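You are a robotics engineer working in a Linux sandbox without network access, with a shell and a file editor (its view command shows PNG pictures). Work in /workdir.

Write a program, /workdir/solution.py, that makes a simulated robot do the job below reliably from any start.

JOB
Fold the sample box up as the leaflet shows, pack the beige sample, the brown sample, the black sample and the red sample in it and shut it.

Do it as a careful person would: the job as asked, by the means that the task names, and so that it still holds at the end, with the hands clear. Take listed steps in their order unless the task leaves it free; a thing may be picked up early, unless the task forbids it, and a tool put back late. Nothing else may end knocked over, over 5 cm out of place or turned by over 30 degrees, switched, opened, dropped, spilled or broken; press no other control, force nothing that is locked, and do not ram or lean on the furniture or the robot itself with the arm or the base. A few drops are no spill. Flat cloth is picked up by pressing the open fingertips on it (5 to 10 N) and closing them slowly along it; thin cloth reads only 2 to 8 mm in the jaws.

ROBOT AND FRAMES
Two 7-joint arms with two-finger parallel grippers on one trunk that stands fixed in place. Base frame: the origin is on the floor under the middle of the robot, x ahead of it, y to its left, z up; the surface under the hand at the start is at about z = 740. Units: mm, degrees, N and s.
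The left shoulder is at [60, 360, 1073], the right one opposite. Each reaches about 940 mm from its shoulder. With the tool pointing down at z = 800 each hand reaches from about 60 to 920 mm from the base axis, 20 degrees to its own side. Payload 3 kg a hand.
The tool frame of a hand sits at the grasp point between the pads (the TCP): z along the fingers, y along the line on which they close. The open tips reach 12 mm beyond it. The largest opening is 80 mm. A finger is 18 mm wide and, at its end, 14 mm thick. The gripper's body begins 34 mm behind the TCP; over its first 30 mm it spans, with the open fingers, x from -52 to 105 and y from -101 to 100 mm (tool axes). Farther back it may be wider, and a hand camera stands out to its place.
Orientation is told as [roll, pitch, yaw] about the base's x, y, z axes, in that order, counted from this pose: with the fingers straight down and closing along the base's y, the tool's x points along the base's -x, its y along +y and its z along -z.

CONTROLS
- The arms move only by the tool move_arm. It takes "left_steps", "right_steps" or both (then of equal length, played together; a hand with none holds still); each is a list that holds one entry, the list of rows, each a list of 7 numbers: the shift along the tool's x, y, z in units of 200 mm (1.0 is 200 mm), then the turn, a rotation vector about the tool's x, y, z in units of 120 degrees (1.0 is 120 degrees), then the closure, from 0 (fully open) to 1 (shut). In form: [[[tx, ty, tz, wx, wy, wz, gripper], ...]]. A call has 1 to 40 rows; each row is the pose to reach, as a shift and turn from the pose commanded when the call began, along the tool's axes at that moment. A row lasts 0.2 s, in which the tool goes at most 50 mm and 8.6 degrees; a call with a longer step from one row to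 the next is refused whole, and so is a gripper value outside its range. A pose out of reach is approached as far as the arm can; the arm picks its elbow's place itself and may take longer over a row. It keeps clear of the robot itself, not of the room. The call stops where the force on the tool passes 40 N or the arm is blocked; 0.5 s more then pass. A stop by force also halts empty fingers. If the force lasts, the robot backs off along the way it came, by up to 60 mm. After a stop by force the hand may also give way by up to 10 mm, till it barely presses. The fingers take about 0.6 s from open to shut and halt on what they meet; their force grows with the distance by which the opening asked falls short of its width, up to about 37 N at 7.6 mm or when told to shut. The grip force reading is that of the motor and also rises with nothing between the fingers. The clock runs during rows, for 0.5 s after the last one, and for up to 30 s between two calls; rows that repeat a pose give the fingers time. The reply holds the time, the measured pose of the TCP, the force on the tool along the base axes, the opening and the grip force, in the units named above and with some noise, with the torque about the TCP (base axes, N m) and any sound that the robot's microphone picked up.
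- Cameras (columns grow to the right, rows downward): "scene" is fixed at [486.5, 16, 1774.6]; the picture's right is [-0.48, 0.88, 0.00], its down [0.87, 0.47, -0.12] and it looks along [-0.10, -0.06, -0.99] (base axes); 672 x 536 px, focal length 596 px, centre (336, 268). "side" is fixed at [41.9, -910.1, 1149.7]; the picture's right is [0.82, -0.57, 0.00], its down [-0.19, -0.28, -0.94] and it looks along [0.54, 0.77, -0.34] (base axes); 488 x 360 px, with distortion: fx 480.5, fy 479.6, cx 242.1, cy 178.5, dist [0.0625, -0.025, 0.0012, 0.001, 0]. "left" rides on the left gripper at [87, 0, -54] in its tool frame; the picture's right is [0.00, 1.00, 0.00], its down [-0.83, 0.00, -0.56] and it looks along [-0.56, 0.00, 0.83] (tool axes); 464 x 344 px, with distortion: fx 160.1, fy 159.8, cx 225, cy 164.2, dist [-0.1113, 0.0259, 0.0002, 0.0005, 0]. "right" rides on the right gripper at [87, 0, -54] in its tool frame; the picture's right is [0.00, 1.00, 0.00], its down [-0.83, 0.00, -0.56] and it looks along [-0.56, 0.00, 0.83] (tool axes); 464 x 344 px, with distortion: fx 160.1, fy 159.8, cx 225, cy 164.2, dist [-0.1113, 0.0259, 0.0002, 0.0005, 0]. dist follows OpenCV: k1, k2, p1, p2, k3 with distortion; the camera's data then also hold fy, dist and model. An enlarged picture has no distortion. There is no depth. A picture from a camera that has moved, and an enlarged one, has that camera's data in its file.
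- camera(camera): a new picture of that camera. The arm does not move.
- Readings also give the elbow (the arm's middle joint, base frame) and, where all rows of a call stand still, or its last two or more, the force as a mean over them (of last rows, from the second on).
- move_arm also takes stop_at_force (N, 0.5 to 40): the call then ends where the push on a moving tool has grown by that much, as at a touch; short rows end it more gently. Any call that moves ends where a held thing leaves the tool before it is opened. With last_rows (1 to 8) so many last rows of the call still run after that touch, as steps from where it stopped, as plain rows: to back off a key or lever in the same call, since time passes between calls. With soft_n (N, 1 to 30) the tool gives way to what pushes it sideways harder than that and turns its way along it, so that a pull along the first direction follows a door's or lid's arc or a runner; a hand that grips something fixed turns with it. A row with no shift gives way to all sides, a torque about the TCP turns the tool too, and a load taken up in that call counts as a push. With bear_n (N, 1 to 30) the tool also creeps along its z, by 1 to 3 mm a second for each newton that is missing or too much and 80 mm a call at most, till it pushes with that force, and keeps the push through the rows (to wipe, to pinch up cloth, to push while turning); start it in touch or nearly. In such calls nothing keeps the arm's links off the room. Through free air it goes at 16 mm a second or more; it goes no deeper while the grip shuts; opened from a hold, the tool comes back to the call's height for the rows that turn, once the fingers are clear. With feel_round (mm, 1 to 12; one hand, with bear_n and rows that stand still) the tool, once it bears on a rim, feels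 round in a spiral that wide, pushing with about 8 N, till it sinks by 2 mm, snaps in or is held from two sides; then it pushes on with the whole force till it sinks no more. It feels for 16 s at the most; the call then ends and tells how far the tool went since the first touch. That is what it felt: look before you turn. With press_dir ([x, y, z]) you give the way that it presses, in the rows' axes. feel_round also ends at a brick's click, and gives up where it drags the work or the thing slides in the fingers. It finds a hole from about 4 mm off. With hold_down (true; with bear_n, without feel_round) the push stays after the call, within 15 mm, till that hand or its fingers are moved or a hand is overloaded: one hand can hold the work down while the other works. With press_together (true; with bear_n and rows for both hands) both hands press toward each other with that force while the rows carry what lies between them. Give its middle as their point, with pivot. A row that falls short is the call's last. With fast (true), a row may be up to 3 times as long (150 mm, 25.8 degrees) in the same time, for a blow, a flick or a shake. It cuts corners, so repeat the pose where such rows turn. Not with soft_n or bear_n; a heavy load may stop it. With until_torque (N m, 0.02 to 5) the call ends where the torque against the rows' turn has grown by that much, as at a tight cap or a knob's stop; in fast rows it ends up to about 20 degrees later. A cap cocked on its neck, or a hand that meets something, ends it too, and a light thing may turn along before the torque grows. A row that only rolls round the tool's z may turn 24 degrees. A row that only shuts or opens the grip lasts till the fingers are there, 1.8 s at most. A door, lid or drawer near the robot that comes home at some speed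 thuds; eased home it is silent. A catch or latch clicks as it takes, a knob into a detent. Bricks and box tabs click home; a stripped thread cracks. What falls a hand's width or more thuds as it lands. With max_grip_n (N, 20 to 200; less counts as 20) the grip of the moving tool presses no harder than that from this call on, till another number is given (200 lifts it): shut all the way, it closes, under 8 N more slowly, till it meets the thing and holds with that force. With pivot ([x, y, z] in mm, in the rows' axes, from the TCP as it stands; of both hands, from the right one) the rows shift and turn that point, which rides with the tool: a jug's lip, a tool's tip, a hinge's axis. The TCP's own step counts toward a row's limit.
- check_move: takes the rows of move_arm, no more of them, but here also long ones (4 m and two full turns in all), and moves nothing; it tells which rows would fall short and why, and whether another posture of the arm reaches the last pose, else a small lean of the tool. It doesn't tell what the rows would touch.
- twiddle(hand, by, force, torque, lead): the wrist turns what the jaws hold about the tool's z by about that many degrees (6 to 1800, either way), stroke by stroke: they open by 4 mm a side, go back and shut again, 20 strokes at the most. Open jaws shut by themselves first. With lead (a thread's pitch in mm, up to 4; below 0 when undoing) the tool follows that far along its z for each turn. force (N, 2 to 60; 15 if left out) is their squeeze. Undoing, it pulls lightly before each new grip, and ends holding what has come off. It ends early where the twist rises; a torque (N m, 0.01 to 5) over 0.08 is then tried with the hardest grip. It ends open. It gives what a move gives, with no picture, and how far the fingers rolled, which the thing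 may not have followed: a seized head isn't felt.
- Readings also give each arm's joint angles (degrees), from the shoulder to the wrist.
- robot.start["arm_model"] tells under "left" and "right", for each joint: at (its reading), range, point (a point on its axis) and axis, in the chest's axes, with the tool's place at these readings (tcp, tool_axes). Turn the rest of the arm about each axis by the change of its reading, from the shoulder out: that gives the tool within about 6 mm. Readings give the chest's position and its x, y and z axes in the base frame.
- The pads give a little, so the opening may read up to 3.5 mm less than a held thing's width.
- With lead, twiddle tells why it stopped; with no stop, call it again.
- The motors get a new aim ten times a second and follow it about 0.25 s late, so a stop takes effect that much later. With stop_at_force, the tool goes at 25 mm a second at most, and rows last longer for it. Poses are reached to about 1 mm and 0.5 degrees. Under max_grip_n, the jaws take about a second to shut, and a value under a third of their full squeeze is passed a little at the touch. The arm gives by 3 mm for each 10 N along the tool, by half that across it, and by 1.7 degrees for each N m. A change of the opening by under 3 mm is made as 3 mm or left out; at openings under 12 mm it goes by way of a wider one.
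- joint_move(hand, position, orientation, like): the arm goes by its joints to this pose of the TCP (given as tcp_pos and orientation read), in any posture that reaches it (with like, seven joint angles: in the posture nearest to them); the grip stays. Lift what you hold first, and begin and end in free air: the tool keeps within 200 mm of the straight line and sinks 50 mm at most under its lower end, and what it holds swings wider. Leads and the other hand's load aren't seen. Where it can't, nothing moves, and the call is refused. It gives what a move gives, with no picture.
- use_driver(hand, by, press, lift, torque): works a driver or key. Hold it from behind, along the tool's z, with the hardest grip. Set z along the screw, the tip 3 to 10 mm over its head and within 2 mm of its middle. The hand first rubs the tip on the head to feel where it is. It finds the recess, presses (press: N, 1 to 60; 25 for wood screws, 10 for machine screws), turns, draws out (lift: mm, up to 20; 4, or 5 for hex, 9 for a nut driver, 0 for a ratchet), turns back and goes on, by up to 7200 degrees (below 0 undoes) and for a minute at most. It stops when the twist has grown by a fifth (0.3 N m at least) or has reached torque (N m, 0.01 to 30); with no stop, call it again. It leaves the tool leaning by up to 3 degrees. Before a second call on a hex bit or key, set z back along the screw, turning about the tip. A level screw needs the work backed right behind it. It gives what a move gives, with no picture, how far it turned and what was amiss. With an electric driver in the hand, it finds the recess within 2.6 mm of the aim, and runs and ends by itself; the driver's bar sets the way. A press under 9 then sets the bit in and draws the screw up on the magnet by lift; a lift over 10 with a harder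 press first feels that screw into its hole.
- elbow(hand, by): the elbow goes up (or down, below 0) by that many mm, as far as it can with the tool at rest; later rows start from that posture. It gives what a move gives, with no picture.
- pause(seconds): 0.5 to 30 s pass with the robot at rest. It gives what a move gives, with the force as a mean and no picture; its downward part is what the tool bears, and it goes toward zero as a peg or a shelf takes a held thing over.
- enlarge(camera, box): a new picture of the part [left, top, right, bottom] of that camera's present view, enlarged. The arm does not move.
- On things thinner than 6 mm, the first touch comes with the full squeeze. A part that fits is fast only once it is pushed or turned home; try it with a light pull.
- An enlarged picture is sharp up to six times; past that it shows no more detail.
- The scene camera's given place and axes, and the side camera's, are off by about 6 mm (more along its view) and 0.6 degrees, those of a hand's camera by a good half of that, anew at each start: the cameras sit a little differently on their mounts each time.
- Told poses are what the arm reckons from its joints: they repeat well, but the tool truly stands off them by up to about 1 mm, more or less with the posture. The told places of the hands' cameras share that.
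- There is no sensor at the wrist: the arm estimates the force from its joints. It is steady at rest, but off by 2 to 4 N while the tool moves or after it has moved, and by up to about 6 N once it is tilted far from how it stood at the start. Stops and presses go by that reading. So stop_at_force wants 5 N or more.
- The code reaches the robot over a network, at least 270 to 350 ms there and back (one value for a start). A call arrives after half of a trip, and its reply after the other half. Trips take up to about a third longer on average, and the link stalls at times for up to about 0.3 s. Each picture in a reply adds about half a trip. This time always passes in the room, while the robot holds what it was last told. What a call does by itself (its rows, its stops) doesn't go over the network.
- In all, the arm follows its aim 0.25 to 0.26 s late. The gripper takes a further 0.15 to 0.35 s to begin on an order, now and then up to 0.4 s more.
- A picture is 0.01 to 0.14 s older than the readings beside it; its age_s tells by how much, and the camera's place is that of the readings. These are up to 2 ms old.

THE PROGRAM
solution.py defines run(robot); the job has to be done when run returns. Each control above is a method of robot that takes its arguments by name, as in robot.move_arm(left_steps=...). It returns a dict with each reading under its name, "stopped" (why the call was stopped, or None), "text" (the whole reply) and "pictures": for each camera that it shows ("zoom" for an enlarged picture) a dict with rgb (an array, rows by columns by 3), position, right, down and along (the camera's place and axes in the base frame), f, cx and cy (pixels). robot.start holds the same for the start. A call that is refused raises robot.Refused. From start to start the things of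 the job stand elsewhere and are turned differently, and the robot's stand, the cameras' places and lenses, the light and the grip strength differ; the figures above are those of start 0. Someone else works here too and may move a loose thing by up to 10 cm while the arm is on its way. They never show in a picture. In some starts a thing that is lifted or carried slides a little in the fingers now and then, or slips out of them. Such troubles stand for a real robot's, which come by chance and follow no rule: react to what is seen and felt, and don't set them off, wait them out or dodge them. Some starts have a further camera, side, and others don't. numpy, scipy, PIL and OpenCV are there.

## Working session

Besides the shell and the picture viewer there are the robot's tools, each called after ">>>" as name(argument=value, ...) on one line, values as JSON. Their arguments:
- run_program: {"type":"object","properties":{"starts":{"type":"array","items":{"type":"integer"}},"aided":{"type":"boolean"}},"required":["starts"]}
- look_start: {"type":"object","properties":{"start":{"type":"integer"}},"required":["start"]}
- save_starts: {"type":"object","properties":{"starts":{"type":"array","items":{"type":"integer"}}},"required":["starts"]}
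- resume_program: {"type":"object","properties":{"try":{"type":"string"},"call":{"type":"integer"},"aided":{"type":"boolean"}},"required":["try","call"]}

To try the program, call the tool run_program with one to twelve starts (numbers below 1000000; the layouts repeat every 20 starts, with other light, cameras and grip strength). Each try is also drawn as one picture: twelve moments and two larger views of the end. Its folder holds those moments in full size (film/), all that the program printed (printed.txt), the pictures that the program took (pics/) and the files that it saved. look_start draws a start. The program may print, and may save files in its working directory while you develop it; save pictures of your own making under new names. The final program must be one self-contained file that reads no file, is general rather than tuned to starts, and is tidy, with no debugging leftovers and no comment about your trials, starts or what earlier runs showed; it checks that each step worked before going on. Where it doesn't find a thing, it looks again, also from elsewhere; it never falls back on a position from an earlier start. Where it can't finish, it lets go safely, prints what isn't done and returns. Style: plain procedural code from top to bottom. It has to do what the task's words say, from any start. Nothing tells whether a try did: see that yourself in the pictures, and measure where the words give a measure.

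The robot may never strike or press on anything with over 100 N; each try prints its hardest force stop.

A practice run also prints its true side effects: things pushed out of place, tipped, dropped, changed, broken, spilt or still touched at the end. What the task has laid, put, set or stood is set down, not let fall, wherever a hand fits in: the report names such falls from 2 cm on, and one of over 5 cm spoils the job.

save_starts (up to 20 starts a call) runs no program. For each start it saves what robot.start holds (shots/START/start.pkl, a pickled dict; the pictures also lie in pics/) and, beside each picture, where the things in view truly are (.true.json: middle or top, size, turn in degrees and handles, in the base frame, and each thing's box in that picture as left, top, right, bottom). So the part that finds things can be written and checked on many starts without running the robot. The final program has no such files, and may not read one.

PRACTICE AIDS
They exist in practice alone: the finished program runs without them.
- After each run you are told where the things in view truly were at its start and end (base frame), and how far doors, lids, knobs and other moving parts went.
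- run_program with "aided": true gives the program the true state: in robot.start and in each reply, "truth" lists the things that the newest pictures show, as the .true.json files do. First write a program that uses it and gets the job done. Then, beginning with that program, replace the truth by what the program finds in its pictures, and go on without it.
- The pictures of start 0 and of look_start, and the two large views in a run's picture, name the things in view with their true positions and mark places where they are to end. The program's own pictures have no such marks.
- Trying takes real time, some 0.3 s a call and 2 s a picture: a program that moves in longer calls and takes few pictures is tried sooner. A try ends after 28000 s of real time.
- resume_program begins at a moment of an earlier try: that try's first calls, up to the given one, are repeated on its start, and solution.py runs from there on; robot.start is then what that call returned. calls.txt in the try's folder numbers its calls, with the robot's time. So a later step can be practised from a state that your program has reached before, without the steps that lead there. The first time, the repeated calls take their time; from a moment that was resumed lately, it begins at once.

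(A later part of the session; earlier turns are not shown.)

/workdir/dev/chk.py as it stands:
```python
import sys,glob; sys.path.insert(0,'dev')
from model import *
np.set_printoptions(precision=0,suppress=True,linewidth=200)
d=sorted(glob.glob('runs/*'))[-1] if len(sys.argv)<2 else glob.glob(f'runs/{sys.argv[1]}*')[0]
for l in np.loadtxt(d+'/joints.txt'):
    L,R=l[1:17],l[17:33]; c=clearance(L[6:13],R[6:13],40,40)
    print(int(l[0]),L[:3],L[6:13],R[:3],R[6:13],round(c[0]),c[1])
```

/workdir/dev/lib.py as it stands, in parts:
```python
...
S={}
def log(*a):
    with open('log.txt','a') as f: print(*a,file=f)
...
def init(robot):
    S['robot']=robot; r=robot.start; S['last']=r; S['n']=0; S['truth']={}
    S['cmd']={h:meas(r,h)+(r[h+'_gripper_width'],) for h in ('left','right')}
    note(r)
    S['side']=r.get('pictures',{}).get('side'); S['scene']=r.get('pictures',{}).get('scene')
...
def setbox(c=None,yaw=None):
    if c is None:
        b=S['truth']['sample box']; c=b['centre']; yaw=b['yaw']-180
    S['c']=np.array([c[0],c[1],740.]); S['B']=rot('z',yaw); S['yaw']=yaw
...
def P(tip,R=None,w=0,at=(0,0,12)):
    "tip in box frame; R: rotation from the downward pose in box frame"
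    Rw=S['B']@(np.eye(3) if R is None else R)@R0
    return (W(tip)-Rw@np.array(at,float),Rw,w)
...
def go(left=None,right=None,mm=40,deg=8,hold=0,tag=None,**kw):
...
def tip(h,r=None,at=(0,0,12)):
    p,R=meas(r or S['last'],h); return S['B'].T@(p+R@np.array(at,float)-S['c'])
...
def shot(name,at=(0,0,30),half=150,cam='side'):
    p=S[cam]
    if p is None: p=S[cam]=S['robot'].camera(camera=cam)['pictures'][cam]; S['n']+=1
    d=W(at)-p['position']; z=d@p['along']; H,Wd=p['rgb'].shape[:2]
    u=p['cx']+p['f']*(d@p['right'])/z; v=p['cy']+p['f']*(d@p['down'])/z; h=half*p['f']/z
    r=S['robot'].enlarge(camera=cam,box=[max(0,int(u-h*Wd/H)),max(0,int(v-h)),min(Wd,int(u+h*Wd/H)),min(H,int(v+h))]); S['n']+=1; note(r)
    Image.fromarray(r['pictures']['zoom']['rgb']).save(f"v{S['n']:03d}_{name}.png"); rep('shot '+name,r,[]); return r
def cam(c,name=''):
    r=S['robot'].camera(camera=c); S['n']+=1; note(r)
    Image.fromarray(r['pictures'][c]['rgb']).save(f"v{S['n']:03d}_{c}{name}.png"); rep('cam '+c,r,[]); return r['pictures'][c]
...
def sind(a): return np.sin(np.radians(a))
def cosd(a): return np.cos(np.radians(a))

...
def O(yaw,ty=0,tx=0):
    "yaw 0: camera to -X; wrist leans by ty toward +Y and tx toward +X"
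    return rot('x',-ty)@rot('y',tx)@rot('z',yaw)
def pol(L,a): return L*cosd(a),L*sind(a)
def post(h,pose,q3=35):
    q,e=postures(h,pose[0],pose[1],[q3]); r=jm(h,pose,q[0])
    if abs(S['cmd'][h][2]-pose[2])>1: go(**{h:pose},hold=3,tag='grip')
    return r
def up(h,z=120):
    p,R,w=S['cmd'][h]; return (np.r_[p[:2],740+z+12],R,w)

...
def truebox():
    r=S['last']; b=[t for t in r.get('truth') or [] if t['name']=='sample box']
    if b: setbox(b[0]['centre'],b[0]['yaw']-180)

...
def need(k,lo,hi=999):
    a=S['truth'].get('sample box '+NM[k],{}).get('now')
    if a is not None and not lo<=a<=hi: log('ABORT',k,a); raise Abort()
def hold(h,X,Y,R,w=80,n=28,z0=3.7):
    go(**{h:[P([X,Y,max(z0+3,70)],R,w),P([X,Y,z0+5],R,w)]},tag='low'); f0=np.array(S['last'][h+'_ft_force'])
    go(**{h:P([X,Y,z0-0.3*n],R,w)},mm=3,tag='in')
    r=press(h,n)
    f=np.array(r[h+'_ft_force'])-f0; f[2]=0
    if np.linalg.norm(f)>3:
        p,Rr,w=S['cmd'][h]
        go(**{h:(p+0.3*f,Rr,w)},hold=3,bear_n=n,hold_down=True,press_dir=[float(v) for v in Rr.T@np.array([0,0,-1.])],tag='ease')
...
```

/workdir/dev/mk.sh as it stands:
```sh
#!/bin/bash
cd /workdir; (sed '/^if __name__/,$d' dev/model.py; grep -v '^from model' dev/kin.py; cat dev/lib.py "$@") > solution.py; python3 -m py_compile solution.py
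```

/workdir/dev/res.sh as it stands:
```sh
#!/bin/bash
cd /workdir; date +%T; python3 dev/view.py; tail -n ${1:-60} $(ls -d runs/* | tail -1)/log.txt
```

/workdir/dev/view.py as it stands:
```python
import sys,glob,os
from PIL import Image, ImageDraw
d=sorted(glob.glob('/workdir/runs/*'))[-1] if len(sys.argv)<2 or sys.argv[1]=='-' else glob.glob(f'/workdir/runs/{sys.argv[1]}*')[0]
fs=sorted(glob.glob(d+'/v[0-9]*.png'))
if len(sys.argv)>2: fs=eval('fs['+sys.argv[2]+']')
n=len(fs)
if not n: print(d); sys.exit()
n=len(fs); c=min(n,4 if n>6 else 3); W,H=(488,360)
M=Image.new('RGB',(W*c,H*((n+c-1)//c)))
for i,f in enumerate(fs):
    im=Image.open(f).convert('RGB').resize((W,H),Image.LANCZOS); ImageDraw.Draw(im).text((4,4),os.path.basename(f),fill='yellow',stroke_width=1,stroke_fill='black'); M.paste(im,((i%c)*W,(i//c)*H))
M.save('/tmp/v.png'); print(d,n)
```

```bash
cd /workdir; dev/res.sh 80 2>&1 | cut -c1-230; python3 dev/chk.py | cut -c1-150 | awk 'NR%3==0'
```

```text
23:20:01
/workdir/runs/022_start18 2
[1]  55.6 L F[-0.5 -0.  -1.2] R tip[  -1.  -199.8   59.7] err[-1.   0.1 -0.3] F[ 0.7  0.2 -0.7] w0.0 g19 |   box[0. 0. 1.] dy0 tilt0 | 
[2] jm 58.1 L tip[ 0.5 89.2 60.3] err[ 0.4 -0.8  0.3] F[ 0.3  0.6 -1. ] w79.9 g0 R F[-0.3  0.2 -1.2] |   box[0. 0. 1.] dy0 tilt0 | 
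[3] grip 60.6 L tip[ 0.3 89.4 60.1] err[ 0.3 -0.6  0.1] F[ 0.3  0.9 -1. ] w0.0 g17 R F[-0.3  0.2 -1. ] |   box[0. 0. 1.] dy0 tilt0 | 
[4] drag at 62.9 L tip[ 0.1 90.  13.6] err[ 0.1  0.  -0.4] F[ 0.6 -0.3 -2. ] w0.0 g17 R tip[  -0.7 -199.8   13.6] err[-0.7  0.2 -0.4] F[ 1.1  0.6 -1. ] w0.0 g19 |   box[0. 0. 1.] dy0 tilt0 | 
[5] down 64.3 L tip[ 0.3 90.2  6.5] err[0.3 0.2 3.1] F[-2.5  1.5  5.6] w0.0 g16 R tip[  -0.6 -199.8    6.1] err[-0.6  0.3  2.7] F[-0.7  1.6  9. ] w0.0 g18 |   box[0. 0. 1.] dy0 tilt0 | 
[6] drag 66.8 L tip[ 1.  74.8  7.2] err[0. 0. 0.] F[ 2.6 -0.1  3. ] w0.0 g0 R tip[  -5.2 -207.     7.4] err[0. 0. 0.] F[1.7 0.2 2.7] w0.0 g19 |   box[  0. -22.   2.] dy-2 tilt0 | stopped in row 8 (left hand): the force on the tool
[7] up 68.0 L tip[ 0.4 73.8 37.5] err[-0.5 -1.  -3.1] F[ 0.1  0.7 -2.2] w0.0 g0 R tip[  -4.6 -209.2   38.3] err[ 0.6 -2.2 -2.3] F[ 1.6  0.1 -1. ] w0.0 g19 |   box[ -1. -22.   2.] dy-2 tilt0 | 
[8] drag at 69.8 L tip[-0.9 88.6 11.5] err[-0.9 -1.4 -2.5] F[ 1.7 -0.  -1.9] w0.0 g0 R tip[   0.3 -200.9   12.3] err[ 0.3 -0.9 -1.7] F[ 1.  -0.6 -1.2] w0.0 g19 |   box[0. 0. 2.] dy0 tilt0 | 
[9] down 71.3 L tip[ 0.  89.5  6.2] err[-0.  -0.4  2.7] F[-3.5  1.6 12.1] w0.0 g0 R tip[   0.3 -201.4    6. ] err[ 0.3 -1.4  2.6] F[-2.7  1.1 11. ] w0.0 g19 |   box[0. 0. 2.] dy0 tilt0 | 
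[10] drag 72.8 L tip[ 1.1 86.1  5.7] err[0. 0. 0.] F[ 0.8 -4.1 11.7] w0.0 g0 R tip[   1.  -202.9    6.4] err[0. 0. 0.] F[-0.7 -6.1  8.4] w0.0 g19 |   box[ 1. -6.  2.] dy0 tilt0 | 
[11] up 74.1 L tip[-1.4 88.3 34.2] err[-2.4  2.2 -6.5] F[ 1.6  0.2 -2.5] w0.0 g0 R tip[  -0.5 -200.8   37.5] err[-1.5  2.1 -3.2] F[ 0.6  0.1 -1.5] w0.0 g19 |   box[ 0. -4.  2.] dy0 tilt0 | 
[12] jm 76.8 L F[ 1.   0.6 -2.8] R tip[150.4 -55.1 100. ] err[ 0.4 -0.1  0. ] F[ 0.9 -0.4 -0.9] w0.0 g19 |   box[0. 0. 2.] dy0 tilt0 | 
[13] jm 78.2 L tip[ 0.2 95.5 99.7] err[ 0.2  0.5 -0.3] F[-0.  -1.7 -3.6] w0.0 g0 R F[ 0.6 -0.5 -1.5] |   box[0. 0. 2.] dy0 tilt0 | 
[14] grip 80.7 L tip[-0.1 94.6 99.5] err[-0.2 -0.4 -0.5] F[-0.8 -0.7 -2.4] w79.9 g0 R F[ 0.7 -0.4 -1.4] |   box[0. 0. 2.] dy0 tilt0 | 
[15] low 82.1 L tip[-0.3 95.2  8.5] err[-0.3  0.2 -0.2] F[-0.7  0.  -1.5] w79.9 g0 R F[ 0.7 -0.7 -0.1] |   box[0. 0. 2.] dy0 tilt0 | 
[16] in 84.0 L tip[ 0.4 95.2  4.2] err[0.3 0.2 8.9] F[-8.2  4.9 19.7] w79.9 g0 R F[ 1.1 -0.5 -0.6] |   box[ 1. -1.  1.] dy0 tilt0 | 
[17] bear 85.6 L tip[ 0.7 95.1  4.1] err[0. 0. 0.] F[-9.5  5.5 27.2] w79.9 g0 R F[ 1.1 -0.5 -0.5] |   box[ 1. -1.  1.] dy0 tilt0 | 
[18] ease 87.3 L tip[ 0.6 95.1  3.9] err[0. 0. 0.] F[-3.7  1.4 27.2] w79.9 g0 R F[ 1.1 -0.5 -0.7] |   box[ 1. -1.  1.] dy0 tilt0 | 
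[19] over 88.8 L F[-4.5  1.1 28.6] R tip[154.8 -55.5   7.4] err[ 0.2 -0.6  1.4] F[ 0.5 -1.2  0.5] w0.0 g19 |   box[ 1. -1.  1.] dy0 tilt0 | 
[20] table 90.5 L F[-3.9  1.2 27.3] R tip[154.3 -55.4   1.1] err[0. 0. 0.] F[0.8 0.3 0. ] w0.0 g19 |   box[ 1. -1.  1.] dy0 tilt0 | stopped in row 4 (right hand): the force on the tool changed by as much as was asked; the 
[21] edge 92.5 L F[-4.1  1.5 28.2] R tip[147.3 -54.8   1.1] err[0. 0. 0.] F[ 1.1 -0.1 -1.4] w0.0 g19 |   box[-0. -1.  1.] dy0 tilt0 | stopped in row 6 (right hand): the force on the tool changed by as much as was asked; the 
hinge 86.26458399001854
[22] p1 95.6 L F[-4.1  0.7 28.1] R tip[131.2 -55.9  33.8] err[ 3.1 -1.   1.9] F[8.2 0.2 0.8] w0.0 g19 | sF=44  box[-1. -1.  1.] dy-1 tilt0 | 
[23] rel 98.0 L F[-3.9  0.9 27.9] R tip[151.1 -54.9   5.5] err[-0.2  0.   0.4] F[ 1.7 -0.2  0.2] w0.0 g19 | sF=18  box[-1. -1.  1.] dy-1 tilt0 | 
[24] p2 101.8 L F[-4.1  0.8 27.9] R tip[110.  -54.8  36. ] err[1.1 0.1 0.5] F[ 4.6 -0.3 -2.5] w0.0 g19 | sF=76  box[-1. -1.  1.] dy-1 tilt0 | 
[25] top 104.9 L F[-3.8  1.  27.7] R tip[ 72.5 -54.4  26.9] err[1.4 0.5 4.6] F[ 3.6 -0.2  6.8] w0.0 g19 | sF=136 efF=-3 ebF=-3  box[-1. -1.  1.] dy-1 tilt0 | 
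[26] pause 111.8 L F[-3.9  0.9 27.7] R F[ 3.4 -0.   6. ] | sF=137 efF=-6 ebF=-6  box[-1. -1.  1.] dy-1 tilt0 | 
[27] rel 114.4 L F[-4.  1. 28.] R tip[125.9 -54.8  81. ] err[ 0.6  0.1 -0.1] F[ 1.5 -0.9 -0.8] w0.0 g19 | sF=80  box[-1. -1.  1.] dy-1 tilt0 | 
[28] over 117.1 L F[-3.8  0.  27.6] R tip[-155.2  -55.9    6.6] err[-0.5 -1.   0.6] F[ 0.9 -0.7  0.1] w0.0 g19 | sF=80  box[-1. -1.  1.] dy-1 tilt0 | 
[29] table 118.8 L F[-3.5  1.4 28.1] R tip[-154.6  -56.     1.5] err[0. 0. 0.] F[1.4 0.6 0.3] w0.0 g19 | sF=80  box[-1. -1.  1.] dy-1 tilt0 | stopped in row 4 (right hand): the force on the tool changed by as much as was asked; th
[30] edge 120.7 L F[-2.9  1.  27.6] R tip[-148.5  -55.     1.8] err[0. 0. 0.] F[ 1.4 -0.8  0.2] w0.0 g18 | sF=80  box[-0. -1.  1.] dy0 tilt0 | stopped in row 6 (right hand): the force on the tool changed by as much as was asked; t
hinge 87.45632329076852
[31] p1 123.8 L F[-1.3  1.2 29.5] R tip[-133.   -56.5   31.1] err[-3.7 -1.5 -1.2] F[-7.8 -3.5  0.1] w0.0 g19 | sF=80 sN=38  box[ 3. -1.  1.] dy0 tilt0 | 
[32] rel 126.1 L F[-0.3  0.4 27. ] R tip[-152.1  -54.8    5.1] err[ 0.4  0.1 -0.4] F[1.2 0.1 0.2] w0.0 g19 | sF=80 sN=14  box[ 3. -1.  1.] dy0 tilt0 | 
[33] p2 129.7 L F[ 0.2  0.4 26.5] R tip[-111.6  -54.6   37.2] err[-1.5  0.3  1.3] F[-5.5 -0.4  4.8] w0.0 g19 | sF=80 sN=72  box[ 3. -1.  1.] dy0 tilt0 | 
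[34] top 133.0 L F[ 0.2  0.5 26.7] R tip[-72.4 -54.3  25.7] err[-0.1  0.6  3. ] F[-2.1 -0.1  7.9] w0.0 g19 | sF=80 sN=137 efN=-4 ebN=-4  box[ 3. -1.  1.] dy0 tilt0 | 
[35] pause 139.8 L F[ 0.2  0.5 26.6] R F[-1.6 -0.2  7.3] | sF=80 sN=138 efN=-6 ebN=-6  box[ 3. -1.  1.] dy0 tilt0 | 
[36] rel 142.5 L F[-0.1  0.9 27.2] R tip[-126.4  -55.2   81.2] err[ 0.1 -0.3 -0.3] F[ 0.8  0.1 -0.6] w0.0 g19 | sF=80 sN=81  box[ 3. -1.  1.] dy0 tilt0 | 
[37] at ear 144.5 L F[ 0.6  2.3 26.8] R tip[-116.7 -106.9   26.2] err[-0.3 -0.5 -0.8] F[2.2 0.2 0.3] w0.0 g19 | sF=80 sN=81  box[0. 0. 1.] dy0 tilt0 | 
[38] eartop 147.2 L F[-0.7 -0.1 -0.2] R tip[-56.1 -99.8  25. ] err[0. 0. 0.] F[ 0.7  0.7 -0.3] w0.0 g18 | sF=80 sN=91 ebN=13  box[29. 24.  1.] dy6 tilt0 | stopped in row 10 (left hand): the force on the tool passed its limit at 45
[39] rel 149.5 L F[-1.7 -1.5 -1.2] R tip[-53.8 -81.7  79.9] err[-0.7 -0.1 -0.1] F[ 1.6 -0.1 -0.5] w0.0 g19 | sF=80 sN=81 ebN=9  box[37. 28.  2.] dy7 tilt0 | 
[40] at ear 152.0 L F[-1.7 -1.4 -1.3] R tip[ 117.1 -106.4   27.4] err[ 0.7 -0.   0.4] F[ 1.   0.3 -0.7] w0.0 g18 | sN=81  box[37. 28.  2.] dy7 tilt0 | 
[41] eartop 156.3 L F[-1.7 -1.2 -1.6] R tip[ 59.9 -56.1  27.2] err[0.  0.2 0.2] F[ 0.3 -1.4 -0.4] w0.0 g20 | sF=80 sN=81 ebN=9  box[37. 28.  2.] dy7 tilt0 | 
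[42] rel 158.6 L F[-1.9 -0.8 -1.3] R tip[ 52.9 -81.3  79.6] err[-0.2  0.2 -0.4] F[-0.3  0.9  0. ] w0.0 g19 | sN=81 ebN=9  box[37. 28.  2.] dy7 tilt0 | 
[43] away 160.1 L F[-1.9 -0.8 -1.6] R tip[  59.3 -129.1  100.1] err[-0.8  0.8  0.1] F[1.2 0.9 0. ] w0.0 g19 | sF=80 sN=81 ebN=9  box[37. 28.  2.] dy7 tilt0 | 
[44] away 162.2 L tip[  4.4 211.   99.5] err[ 4.3 11.2 -0.5] F[ 0.1  0.7 -1.8] w79.9 g0 R F[ 0.5 -0.3 -0.6] | ebN=9  box[37. 28.  2.] dy7 tilt0 | 
[45] jm 165.1 L tip[100.2 129.7  99.9] err[ 0.2 -0.3 -0.1] F[-1.   0.9 -0.6] w79.9 g0 R F[ 1.4  0.8 -0.2] | sF=80 ebN=9  box[0. 0. 2.] dy0 tilt0 | 
[46] grip 167.6 L tip[100.3 130.2  99.8] err[ 0.3  0.2 -0.2] F[-0.2  0.5 -0.8] w0.0 g19 R F[ 1.4  0.9 -0.3] | ebN=9  box[0. 0. 2.] dy0 tilt0 | 
[47] jm 170.7 L F[-1.3 -0.1 -0.8] R tip[  -0.3 -109.9   99.7] err[-0.3  0.2 -0.3] F[-0.3 -0.6  0.8] w0.0 g19 | sF=80 sN=81 ebN=9  box[0. 0. 2.] dy0 tilt0 | 
[48] grip 173.0 L F[-1.3 -0.  -0.9] R tip[  -0.3 -109.9   99.7] err[-0.3  0.1 -0.3] F[-0.2 -0.7  0.9] w79.9 g0 | sF=80 sN=81 ebN=9  box[0. 0. 2.] dy0 tilt0 | 
[49] low 174.6 L F[-0.5  0.6 -1. ] R tip[  -0.1 -109.4    9.4] err[-0.1  0.6  0.7] F[-0.1 -0.1  0.5] w79.9 g0 | sF=80 sN=81 ebN=9  box[0. 0. 2.] dy0 tilt0 | 
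[50] in 176.2 L F[-0.4  0.9 -1.1] R tip[   0.7 -109.5    4.5] err[0.7 0.4 6.8] F[-4.8 -1.9 15.7] w79.6 g0 | sF=80 sN=81 ebN=9  box[0. 0. 1.] dy0 tilt0 | 
[51] bear 177.8 L F[-0.4  0.9 -1.1] R tip[   0.8 -109.6    4.4] err[0. 0. 0.] F[-6.2 -2.5 18.8] w79.6 g0 | sF=80 sN=81 ebN=9  box[ 1.  -0.1  1. ] dy0 tilt0 | 
[52] ease 179.5 L F[-0.4  0.9 -1.1] R tip[   0.9 -109.6    4.4] err[0. 0. 0.] F[-0.9  0.  18.9] w79.6 g0 | sF=80 sN=81 ebN=9  box[ 1.  -0.1  1. ] dy0 tilt0 | 
[53] at ear 181.2 L tip[116.3 106.1  27.4] err[-0.1 -0.4  0.4] F[ 0.4 -0.3 -1.2] w0.0 g19 R F[-1.6 -0.1 19.7] | sF=80 ebN=9  box[ 1.  -0.1  1. ] dy0 tilt0 | 
[54] eartop 185.5 L tip[59.5 56.6 27.4] err[-0.4  0.1  0.4] F[-1.3 -0.  -1. ] w0.0 g19 R F[-1.9 -4.4 19.7] | sF=74 efF=154 ebN=9  box[-2.4 -2.7  1. ] dy2 tilt0 | 
[55] rel 187.8 L tip[53.1 82.3 80.2] err[-0.1  0.8  0.2] F[-0.5  0.7 -2.8] w0.0 g19 R F[-2.  -4.5 20. ] | sF=72 efF=84 ebN=9  box[-2.4 -2.7  1. ] dy2 tilt0 | 
[56] at ear 190.4 L tip[-117.   106.8   26.5] err[-0.6  0.4 -0.5] F[-0.8  0.2 -0.6] w0.0 g19 R F[-0.8 -3.1 18.7] | sN=81 ebN=9  box[-2.4 -2.7  1. ] dy2 tilt0 | 
[57] eartop 194.7 L tip[-60.   56.9  27.4] err[-0.1  0.5  0.4] F[ 0.2  1.7 -0.3] w0.0 g19 R F[-0.5 -2.3 19.3] | sN=81 efF=84 efN=144 ebN=9  box[-1.4 -2.9  1. ] dy1 tilt0 | 
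[58] rel 196.9 L tip[-53.5  82.   79.7] err[-0.3  0.5 -0.3] F[ 0.4 -0.2 -1.3] w0.0 g19 R F[-0.5 -2.4 19.2] | sN=76 efF=84 efN=78 ebN=9  box[-1.4 -2.9  1. ] dy1 tilt0 | 
[59] away 198.6 L tip[-50.6 200.1  99.8] err[-0.7  0.1 -0.2] F[-0.7  0.4 -0.9] w0.0 g19 R F[-1.1 -2.6 19.5] | sF=72 sN=76 ebN=9  box[-1.4 -2.9  1. ] dy1 tilt0 | 
[60] away 200.0 L F[-0.   0.8 -1.3] R tip[  -1.  -110.7   70.5] err[-1.8 -1.1 -9.7] F[ 1.6  0.4 -0.1] w79.9 g0 | sF=72 sN=76 efN=78 ebN=9  box[-2.4 -2.7  2. ] dy1 tilt0 | 
[62] shot ears  | sF=72 sN=76 efN=78 ebN=9  box[-2.4 -2.7  2. ] dy1 tilt0 | 
[64] shot ears  | sF=72 sN=76 efN=78 ebN=9  box[-2.4 -2.7  2. ] dy1 tilt0 | 
3 [526. -35. 811.] [  6.  43.  34. 105.  -8.  48.  24.] [ 451. -317.  812.] [-34.  12.  34. 156. -25.  16.  38.] 96 Lhand-Rhand1
6 [524.  77. 759.] [ -4.  40.  30. 121.  -5.  33.  24.] [ 518. -209.  759.] [-27.  38.  37. 130. -16.  33.  21.] 100 Lhand-Rhand1
9 [525.  70. 758.] [ -2.  41.  30. 119.  -5.  35.  23.] [ 515. -226.  757.] [-28.  37.  36. 131. -14.  32.  19.] 110 Lhand-Rhand1
12 [522.  91. 785.] [ -6.  36.  32. 123.  -2.  36.  22.] [670. -60. 852.] [ -5.  44.  35.  97. -27.  46. -50.] 45 Lhand-Rhand1
15 [522.  91. 760.] [ -1.  38.  28. 121. -22.  36.  43.] [670. -60. 852.] [ -5.  44.  35.  97. -27.  46. -49.] 28 Lhand-Rhand1
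18 [522.  91. 756.] [  0.  38.  27. 121. -23.  34.  44.] [670. -60. 852.] [ -5.  44.  35.  97. -27.  46. -49.] 28 Lhand-Rhand1
21 [522.  91. 756.] [  0.  38.  27. 121. -23.  35.  44.] [667. -60. 753.] [ -1.  54.  29.  94. -32.  38. -47.] 22 Lhand-Rhand2
24 [522.  90. 756.] [  0.  38.  27. 121. -23.  35.  43.] [630. -60. 788.] [ -3.  46.  31. 105. -30.  36. -46.] 22 Lhand-Rhand2
27 [522.  90. 756.] [  0.  38.  27. 121. -23.  35.  43.] [646. -60. 833.] [ -4.  43.  34. 103. -27.  41. -48.] 24 Lhand-Rhand1
30 [523.  90. 756.] [  0.  38.  27. 121. -23.  35.  44.] [372. -60. 754.] [ 14.  28.  20. 146. -43.   7. -16.] 37 Lhand-Rhand1
33 [524.  90. 756.] [  0.  38.  27. 121. -23.  34.  44.] [408. -60. 789.] [  1.  25.  31. 144. -34.  14. -27.] 22 Lhand-Rhand2
36 [524.  90. 756.] [  0.  38.  27. 121. -23.  34.  44.] [394. -60. 833.] [ -8.  16.  44. 148. -23.  18. -34.] 29 Lhand-Rhand1
39 [531. 101. 757.] [ -1.  38.  27. 122. -22.  33.  44.] [469. -88. 832.] [-10.  21.  39. 140. -24.  23. -41.] 53 Lhand-Rhand4
42 [531. 101. 757.] [ -1.  38.  27. 122. -22.  33.  44.] [576. -87. 832.] [ -9.  33.  35. 121. -26.  32. -47.] 41 Lhand-Rhand4
45 [644. 165. 852.] [-16.  34.  34. 114. -23.  38. -51.] [ 583. -136.  852.] [-16.  28.  37. 124. -22.  33. -54.] 203 L5-R5
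48 [644. 166. 852.] [-16.  34.  34. 114. -23.  38. -51.] [575. -86. 852.] [ -4.  33.  33. 112. -18.  51.  32.] 99 Lhand-Rhand2
51 [643. 165. 852.] [-16.  34.  34. 114. -23.  38. -51.] [576. -85. 756.] [  1.  44.  27. 109. -24.  42.  34.] 97 Lhand-Rhand3
54 [612.  87. 779.] [ -3.  42.  28. 112. -28.  30. -40.] [576. -87. 756.] [  1.  44.  27. 109. -24.  42.  34.] 19 Lhand-Rhand2
57 [493.  73. 779.] [  1.  31.  27. 132. -30.  19. -30.] [577. -87. 756.] [  1.  44.  27. 109. -24.  42.  34.] 34 Lhand-Rhand2
60 [486. 216. 852.] [-30.  12.  45. 148. -10.  22. -60.] [574. -87. 822.] [ -2.  36.  30. 112. -19.  48.  32.] 162 Lhand-Rhand2
```

```bash
cd /workdir; sed -n 58,63p runs/022_start18/calls.txt
cat > dev/e3.py <<'E'
def main(robot):
    init(robot); S['both']=1
    setbox(); RR=O(90,-5); sx=sy=-1
    def E(a,r=38,z=27): return P([sx*(91-r*sind(a)),sy*(78.2+r*cosd(a)),z],RR,0)
    shot('a',(-80,-90,20),70)
    for a in (-25,-15,-5,5,15):
        go(right=E(a),mm=4,hold=2,tag=f'a{a}')
    shot('a',(-80,-90,20),70)
    cam('right')
E
dev/mk.sh dev/e3.py
```

```text
58 139.8 s pause
59 142.5 s move_arm
60 144.5 s move_arm
61 147.2 s move_arm
62 149.5 s move_arm
63 152.0 s move_arm
```

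>>> resume_program(try="022_start18", call=60, aided=true)

```text
start 18: the program ran to its end; ended at 156 s after 9 calls; force stops 1, the hardest at 40 N; side effects: sample box is still touched; sample box inner is still touched; sample box right back ear is still touched; picture: runs/023_start18/film.png
truly, at the start (base frame, mm): sample box middle [500.0, -123.0, 741.0], turned 166.0 degrees; sample middle [681.0, 218.0, 749.0], turned 77.0 degrees; sample box inside top [500.0, -125.0, 743.0], turned 166.0 degrees; sample middle [537.0, 168.0, 749.0], turned 127.0 degrees; sample middle [688.0, 109.0, 749.0], turned -169.0 degrees; sample middle [444.0, 159.0, 749.0], turned -108.0 degrees; sample box back wall middle [476.0, -226.0, 741.0], turned to -0.0 degrees (shut 90.0, open 0.0); sample box right back ear middle [369.0, -200.0, 741.0], turned to 0.0 degrees (shut 90.0, open 0.0); sample box left back ear middle [583.0, -251.0, 741.0], turned to 0.0 degrees (shut 90.0, open 0.0); sample box right side middle [393.0, -98.0, 741.0], turned to -0.0 degrees (shut 90.0, open 0.0); sample box left side middle [607.0, -149.0, 741.0], turned to 0.0 degrees (shut 90.0, open 0.0); sample box lid middle [452.0, -323.0, 741.0], turned to -0.0 degrees (shut 90.0, open 0.0); sample box front wall middle [525.0, -21.0, 741.0], turned to -0.0 degrees (shut 90.0, open 0.0); sample box right lid wing middle [354.0, -303.0, 741.0], turned to 0.0 degrees (shut 90.0, open 0.0); sample box left lid wing middle [549.0, -349.0, 741.0], turned to 0.0 degrees (shut 90.0, open 0.0); sample box wall top middle [531.0, 5.0, 741.0], turned to -0.0 degrees (shut 90.0, open 0.0)
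truly, at the end (base frame, mm): sample box middle [523.0, -5.0, 741.0], turned -180.0 degrees; sample middle [701.0, 330.0, 749.0], turned 180.0 degrees; sample box inside top [523.0, -7.0, 743.0], turned -180.0 degrees; sample middle [520.0, 330.0, 749.0], turned 180.0 degrees; sample middle [610.0, 330.0, 749.0], turned -180.0 degrees; sample middle [429.0, 330.0, 749.0], turned 0.0 degrees; sample box front wall middle [522.0, 100.0, 741.0], turned to -0.0 degrees (shut 90.0, open 0.0); sample box right back ear middle [453.0, -106.0, 764.0], turned to 33.7 degrees (shut 90.0, open 0.0); sample box wall top middle [522.0, 127.0, 741.0], turned to -0.5 degrees (shut 90.0, open 0.0); sample box inner wall middle [522.0, 153.0, 741.0], turned to 0.6 degrees (shut 90.0, open 0.0); sample box right front ear middle [437.0, 102.0, 765.0], turned to -0.9 degrees (shut 90.0, open 0.0); sample box left front ear middle [613.0, 103.0, 765.0], turned to -0.8 degrees (shut 90.0, open 0.0); sample box back wall middle [523.0, -111.0, 742.0], turned to 0.0 degrees (shut 90.0, open 0.0); sample box right lid wing middle [424.0, -214.0, 742.0], turned to 0.4 degrees (shut 90.0, open 0.0); sample box right side middle [438.0, -6.0, 765.0], turned to 93.1 degrees (shut 90.0, open 0.0); sample box lid middle [524.0, -211.0, 742.0], turned to -0.0 degrees (shut 90.0, open 0.0)
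truly, parts that move: sample box back wall turns from 90 (shut) to 0 (open) degrees: -0 at the start, -0.2 to 0.1 on the way, 0 at the end; sample box right back ear turns from 90 (shut) to 0 (open) degrees: 0 at the start, -6.2 to 33.7 on the way, 33.7 at the end; sample box left back ear turns from 90 (shut) to 0 (open) degrees: 0 at the start, -5.6 to 0 on the way, -0.8 at the end; sample box right side turns from 90 (shut) to 0 (open) degrees: -0 at the start, -0 to 137.5 on the way, 93.1 at the end; sample box left side turns from 90 (shut) to 0 (open) degrees: 0 at the start, 0 to 137.2 on the way, 80.5 at the end; sample box lid turns from 90 (shut) to 0 (open) degrees: -0 at the start, -0 to 0.1 on the way, -0 at the end; sample box front wall turns from 90 (shut) to 0 (open) degrees: -0 at the start, -0 to -0 on the way, -0 at the end; sample box right lid wing turns from 90 (shut) to 0 (open) degrees: 0 at the start, 0 to 0.4 on the way, 0.4 at the end
```

```bash
cd /workdir; dev/res.sh 80 2>&1 | cut -c1-230
```

```text
23:22:20
/workdir/runs/023_start18 3
[2] shot a  | sF=80 sN=81  box[0. 0. 1.] dy0 tilt0 | 
[3] a-25 147.7 L F[ 0.6  2.6 27.1] R tip[-106.7 -112.3   27.2] err[0.4 0.3 0.2] F[-0.1  1.3 -0.2] w0.0 g18 | sF=80 sN=82 ebN=4  box[0. 0. 1.] dy0 tilt0 | 
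[4] a-15 149.5 L F[ 0.7  2.6 27.1] R tip[-100.6 -114.8   27.5] err[0.2 0.1 0.5] F[-0.9  0.4 -0.3] w0.0 g19 | sF=80 sN=88 ebN=7  box[0. 0. 1.] dy0 tilt0 | 
[5] a-5 151.2 L F[ 0.7  2.6 27.1] R tip[ -94.3 -116.2   27.4] err[ 0.  -0.2  0.4] F[-0.8  0.5 -0.1] w0.0 g19 | sF=80 sN=93 ebN=10  box[0. 0. 1.] dy0 tilt0 | 
[6] a5 152.8 L F[ 0.7  2.6 27. ] R tip[ -88.4 -115.6   27.3] err[-0.7  0.4  0.3] F[-0.9  0.4 -0.8] w0.0 g19 | sF=80 sN=93 ebN=22  box[0. 0. 1.] dy0 tilt0 | 
[7] a15 154.5 L F[ 0.6  2.6 27. ] R tip[ -81.1 -115.4   27.1] err[ 0.1 -0.5  0.1] F[-0.9 -1.2  0.7] w0.0 g19 | sN=93 ebN=34  box[0. 0. 1.] dy0 tilt0 | 
[8] shot a  | sN=93 ebN=34  box[0. 0. 1.] dy0 tilt0 | 
[9] cam right  | sN=93 ebN=34  box[0. 0. 1.] dy0 tilt0 |  taken
```

View /tmp/v.png

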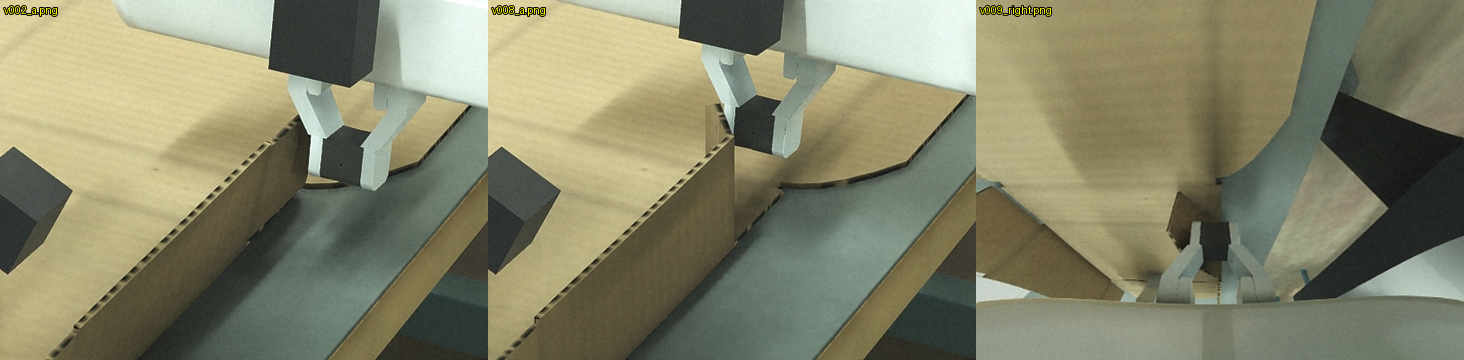

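```bash
cd /workdir
cat >> dev/lib.py <<'E'
def ear(h,sx,sy,yaw,top=155,wait=1,w=36):
    def E(u,v,z,lean=0): return P([sx*(86.6-u-w/2),sy*(78.2+v),z],O(yaw,5*sy,sx*lean),w)
    go(**{h:[up(h,80)[:2]+(w,),E(-22,44,80,6),E(-22,44,13,6)]},tag='at ear')
    path=[E(36*sind(a)-5,36*cosd(a)+10,13,6) for a in (-10,5,20,35,50)]+[E(32,24,17,3),E(43,10,22)]
    go(**{h:path},mm=8,tag='ear1')
    path=[E(10+36*sind(a),10+36*cosd(a),22) for a in np.linspace(105,top,4)]
    go(**{h:path},mm=10,hold=1+5*wait,tag='eartop')
    go(**{h:[E(44,0,22),E(44,8,80)]},mm=15,hold=1,tag='rel')
def F(Y,z,t,w,X,lean=0,back=0):
    "fork: corner of the rear finger (pad side, or its back with back=14) at Y,z"
    return P([X,Y+(back+w/2)*cosd(t),z-(back+w/2)*sind(t)],O(0,t,lean),w)
def frontwall(h='left',w=48):
    G=lambda p,**k: go(**{h:p},**k); hinge=81.6; L=102.4; z0=0
    Q=lambda u,z,t=0,X=45,lean=0: F(hinge+u,z+z0,t,w,X,lean,14)
    G([Q(L+7,80),Q(L+7,6)],tag='over')
    G([Q(L+7,-5)],mm=3,stop_at_force=5,tag='table'); z0=tip(h)[2]
    G([Q(L+7,0.3),Q(L-10,0.3)],mm=3,stop_at_force=5,tag='edge')
    hinge=tip(h)[1]-14-w/2-L; log('hinge',hinge)
    G([Q(L-3.5,0.2)]+[Q(*pol(L-4-0.04*a,a)) for a in (6,12,20,28,35)],mm=8,hold=1,tag='p1')
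    G([Q(L+5,50),Q(L+5,4)],mm=12,hold=1,tag='rel')
    need('fw',6)
    G([Q(L*cosd(a)-4,max(2,L*sind(a)-12)) for a in (10,18,28,38)]+[Q(*pol(86,45),8),Q(*pol(82,60),16,52,5),Q(*pol(78,78),22,58,10)],mm=10,hold=1,tag='p2')
    shot('p2',(0,90,50),120)
    G([Q(10,58,22,58,10),Q(1,42,22,58,10)],mm=8,hold=15,tag='wall')
    shot('wall',(0,90,50),120)
    C=lambda Y,z,t,w=w: F(Y+hinge-81.6,z+z0,t,w,58,10)
    G([Q(4,60,25,58,10),Q(0,76,25,58,10),C(80,73,25),C(62,65,25)],mm=8,hold=1,tag='roll1')
    shot('roll1',(0,90,50),120)
    G([C(48,53,20),C(40,44,12)],mm=8,hold=1,tag='roll2')
    G([C(38,30,0)],mm=8,hold=1,tag='roll3')
    shot('roll3',(0,90,50),120)
E
cat > dev/e3.py <<'E'
def main(robot):
    init(robot); S['both']=1
    setbox(); HL=O(0,0,10)
    p,R,w=S['cmd']['left']; S['cmd']['right']=S['cmd']['right'][:2]+(0,)
    ear('right',-1,-1,90)
    ear('right',1,-1,90)
    go(right=[up('right',100),P([60,-130,100],O(90,-5),0)],tag='away')
    go(left=[up('left',30),up('left',100),P([0,200,100],HL,80)],tag='away')
    truebox()
    HR=O(180,0,-10)
    post('left',P([80,130,100],O(-90,5),36))
    post('right',P([8,-110,100],HR,60))
    hold('right',8,-110,HR,w=60,n=20)
    ear('left',1,1,-90)
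    ear('left',-1,1,-90)
    go(left=[up('left',100),P([45,230,100],O(0),48)],tag='away')
    go(right=[up('right',20),P([8,-75,20],HR,60)],tag='away')
    truebox()
    hold('right',8,-75,HR,w=60,n=28,high=20)
    frontwall()
E
sed -i 's/^def hold(h,X,Y,R,w=80,n=28,z0=3.7):/def hold(h,X,Y,R,w=80,n=28,z0=3.7,high=70):/; s/max(z0+3,70)/max(z0+3,high)/' dev/lib.py
dev/mk.sh dev/e3.py
```

```text
(no output)
```

>>> resume_program(try="022_start18", call=59, aided=true)

```text
start 18: the program ran to its end; ended at 234 s after 37 calls; force stops 2, the hardest at 44 N; side effects: sample box is still touched; sample box back is still touched; sample box right back ear is still touched; picture: runs/024_start18/film.png
truly, at the start (base frame, mm): sample box middle [500.0, -123.0, 741.0], turned 166.0 degrees; sample middle [681.0, 218.0, 749.0], turned 77.0 degrees; sample box inside top [500.0, -125.0, 743.0], turned 166.0 degrees; sample middle [537.0, 168.0, 749.0], turned 127.0 degrees; sample middle [688.0, 109.0, 749.0], turned -169.0 degrees; sample middle [444.0, 159.0, 749.0], turned -108.0 degrees; sample box back wall middle [476.0, -226.0, 741.0], turned to -0.0 degrees (shut 90.0, open 0.0); sample box right back ear middle [369.0, -200.0, 741.0], turned to 0.0 degrees (shut 90.0, open 0.0); sample box left back ear middle [583.0, -251.0, 741.0], turned to 0.0 degrees (shut 90.0, open 0.0); sample box right side middle [393.0, -98.0, 741.0], turned to -0.0 degrees (shut 90.0, open 0.0); sample box left side middle [607.0, -149.0, 741.0], turned to 0.0 degrees (shut 90.0, open 0.0); sample box lid middle [452.0, -323.0, 741.0], turned to -0.0 degrees (shut 90.0, open 0.0); sample box front wall middle [525.0, -21.0, 741.0], turned to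 -0.0 degrees (shut 90.0, open 0.0); sample box right lid wing middle [354.0, -303.0, 741.0], turned to 0.0 degrees (shut 90.0, open 0.0); sample box left lid wing middle [549.0, -349.0, 741.0], turned to 0.0 degrees (shut 90.0, open 0.0); sample box wall top middle [531.0, 5.0, 741.0], turned to -0.0 degrees (shut 90.0, open 0.0)
truly, at the end (base frame, mm): sample box middle [517.0, -4.0, 741.0], turned -180.0 degrees; sample middle [701.0, 330.0, 749.0], turned 180.0 degrees; sample box inside top [517.0, -6.0, 743.0], turned -180.0 degrees; sample middle [520.0, 330.0, 749.0], turned 180.0 degrees; sample middle [610.0, 330.0, 749.0], turned -180.0 degrees; sample middle [429.0, 330.0, 749.0], turned 0.0 degrees; sample box back wall middle [518.0, -110.0, 741.0], turned to 0.1 degrees (shut 90.0, open 0.0); sample box left back ear middle [587.0, -85.0, 772.0], turned to 84.1 degrees (shut 90.0, open 0.0); sample box right back ear middle [449.0, -87.0, 771.0], turned to 81.9 degrees (shut 90.0, open 0.0); sample box inner wall middle [516.0, 154.0, 745.0], turned to -1.2 degrees (shut 90.0, open 0.0); sample box wall top middle [517.0, 128.0, 743.0], turned to 3.4 degrees (shut 90.0, open 0.0); sample box left side middle [611.0, -4.0, 764.0], turned to 71.5 degrees (shut 90.0, open 0.0); sample box right side middle [424.0, -5.0, 764.0], turned to 73.2 degrees (shut 90.0, open 0.0); sample box lid middle [518.0, -210.0, 742.0], turned to 0.0 degrees (shut 90.0, open 0.0); sample box front wall middle [517.0, 101.0, 742.0], turned to 2.0 degrees (shut 90.0, open 0.0); sample box left front ear middle [583.0, 77.0, 773.0], turned to 83.7 degrees (shut 90.0, open 0.0)
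truly, parts that move: sample box back wall turns from 90 (shut) to 0 (open) degrees: -0 at the start, -0.2 to 0.1 on the way, 0.1 at the end; sample box right back ear turns from 90 (shut) to 0 (open) degrees: 0 at the start, -6.2 to 152 on the way, 81.9 at the end; sample box left back ear turns from 90 (shut) to 0 (open) degrees: 0 at the start, -5.6 to 155.1 on the way, 84.1 at the end; sample box right side turns from 90 (shut) to 0 (open) degrees: -0 at the start, -0 to 137.5 on the way, 73.2 at the end; sample box left side turns from 90 (shut) to 0 (open) degrees: 0 at the start, 0 to 137.2 on the way, 71.5 at the end; sample box lid turns from 90 (shut) to 0 (open) degrees: -0 at the start, -0 to 0.1 on the way, 0 at the end; sample box front wall turns from 90 (shut) to 0 (open) degrees: -0 at the start, -0 to 17.8 on the way, 2 at the end; sample box right lid wing turns from 90 (shut) to 0 (open) degrees: 0 at the start, 0 to 0.4 on the way, 0.4 at the end
```

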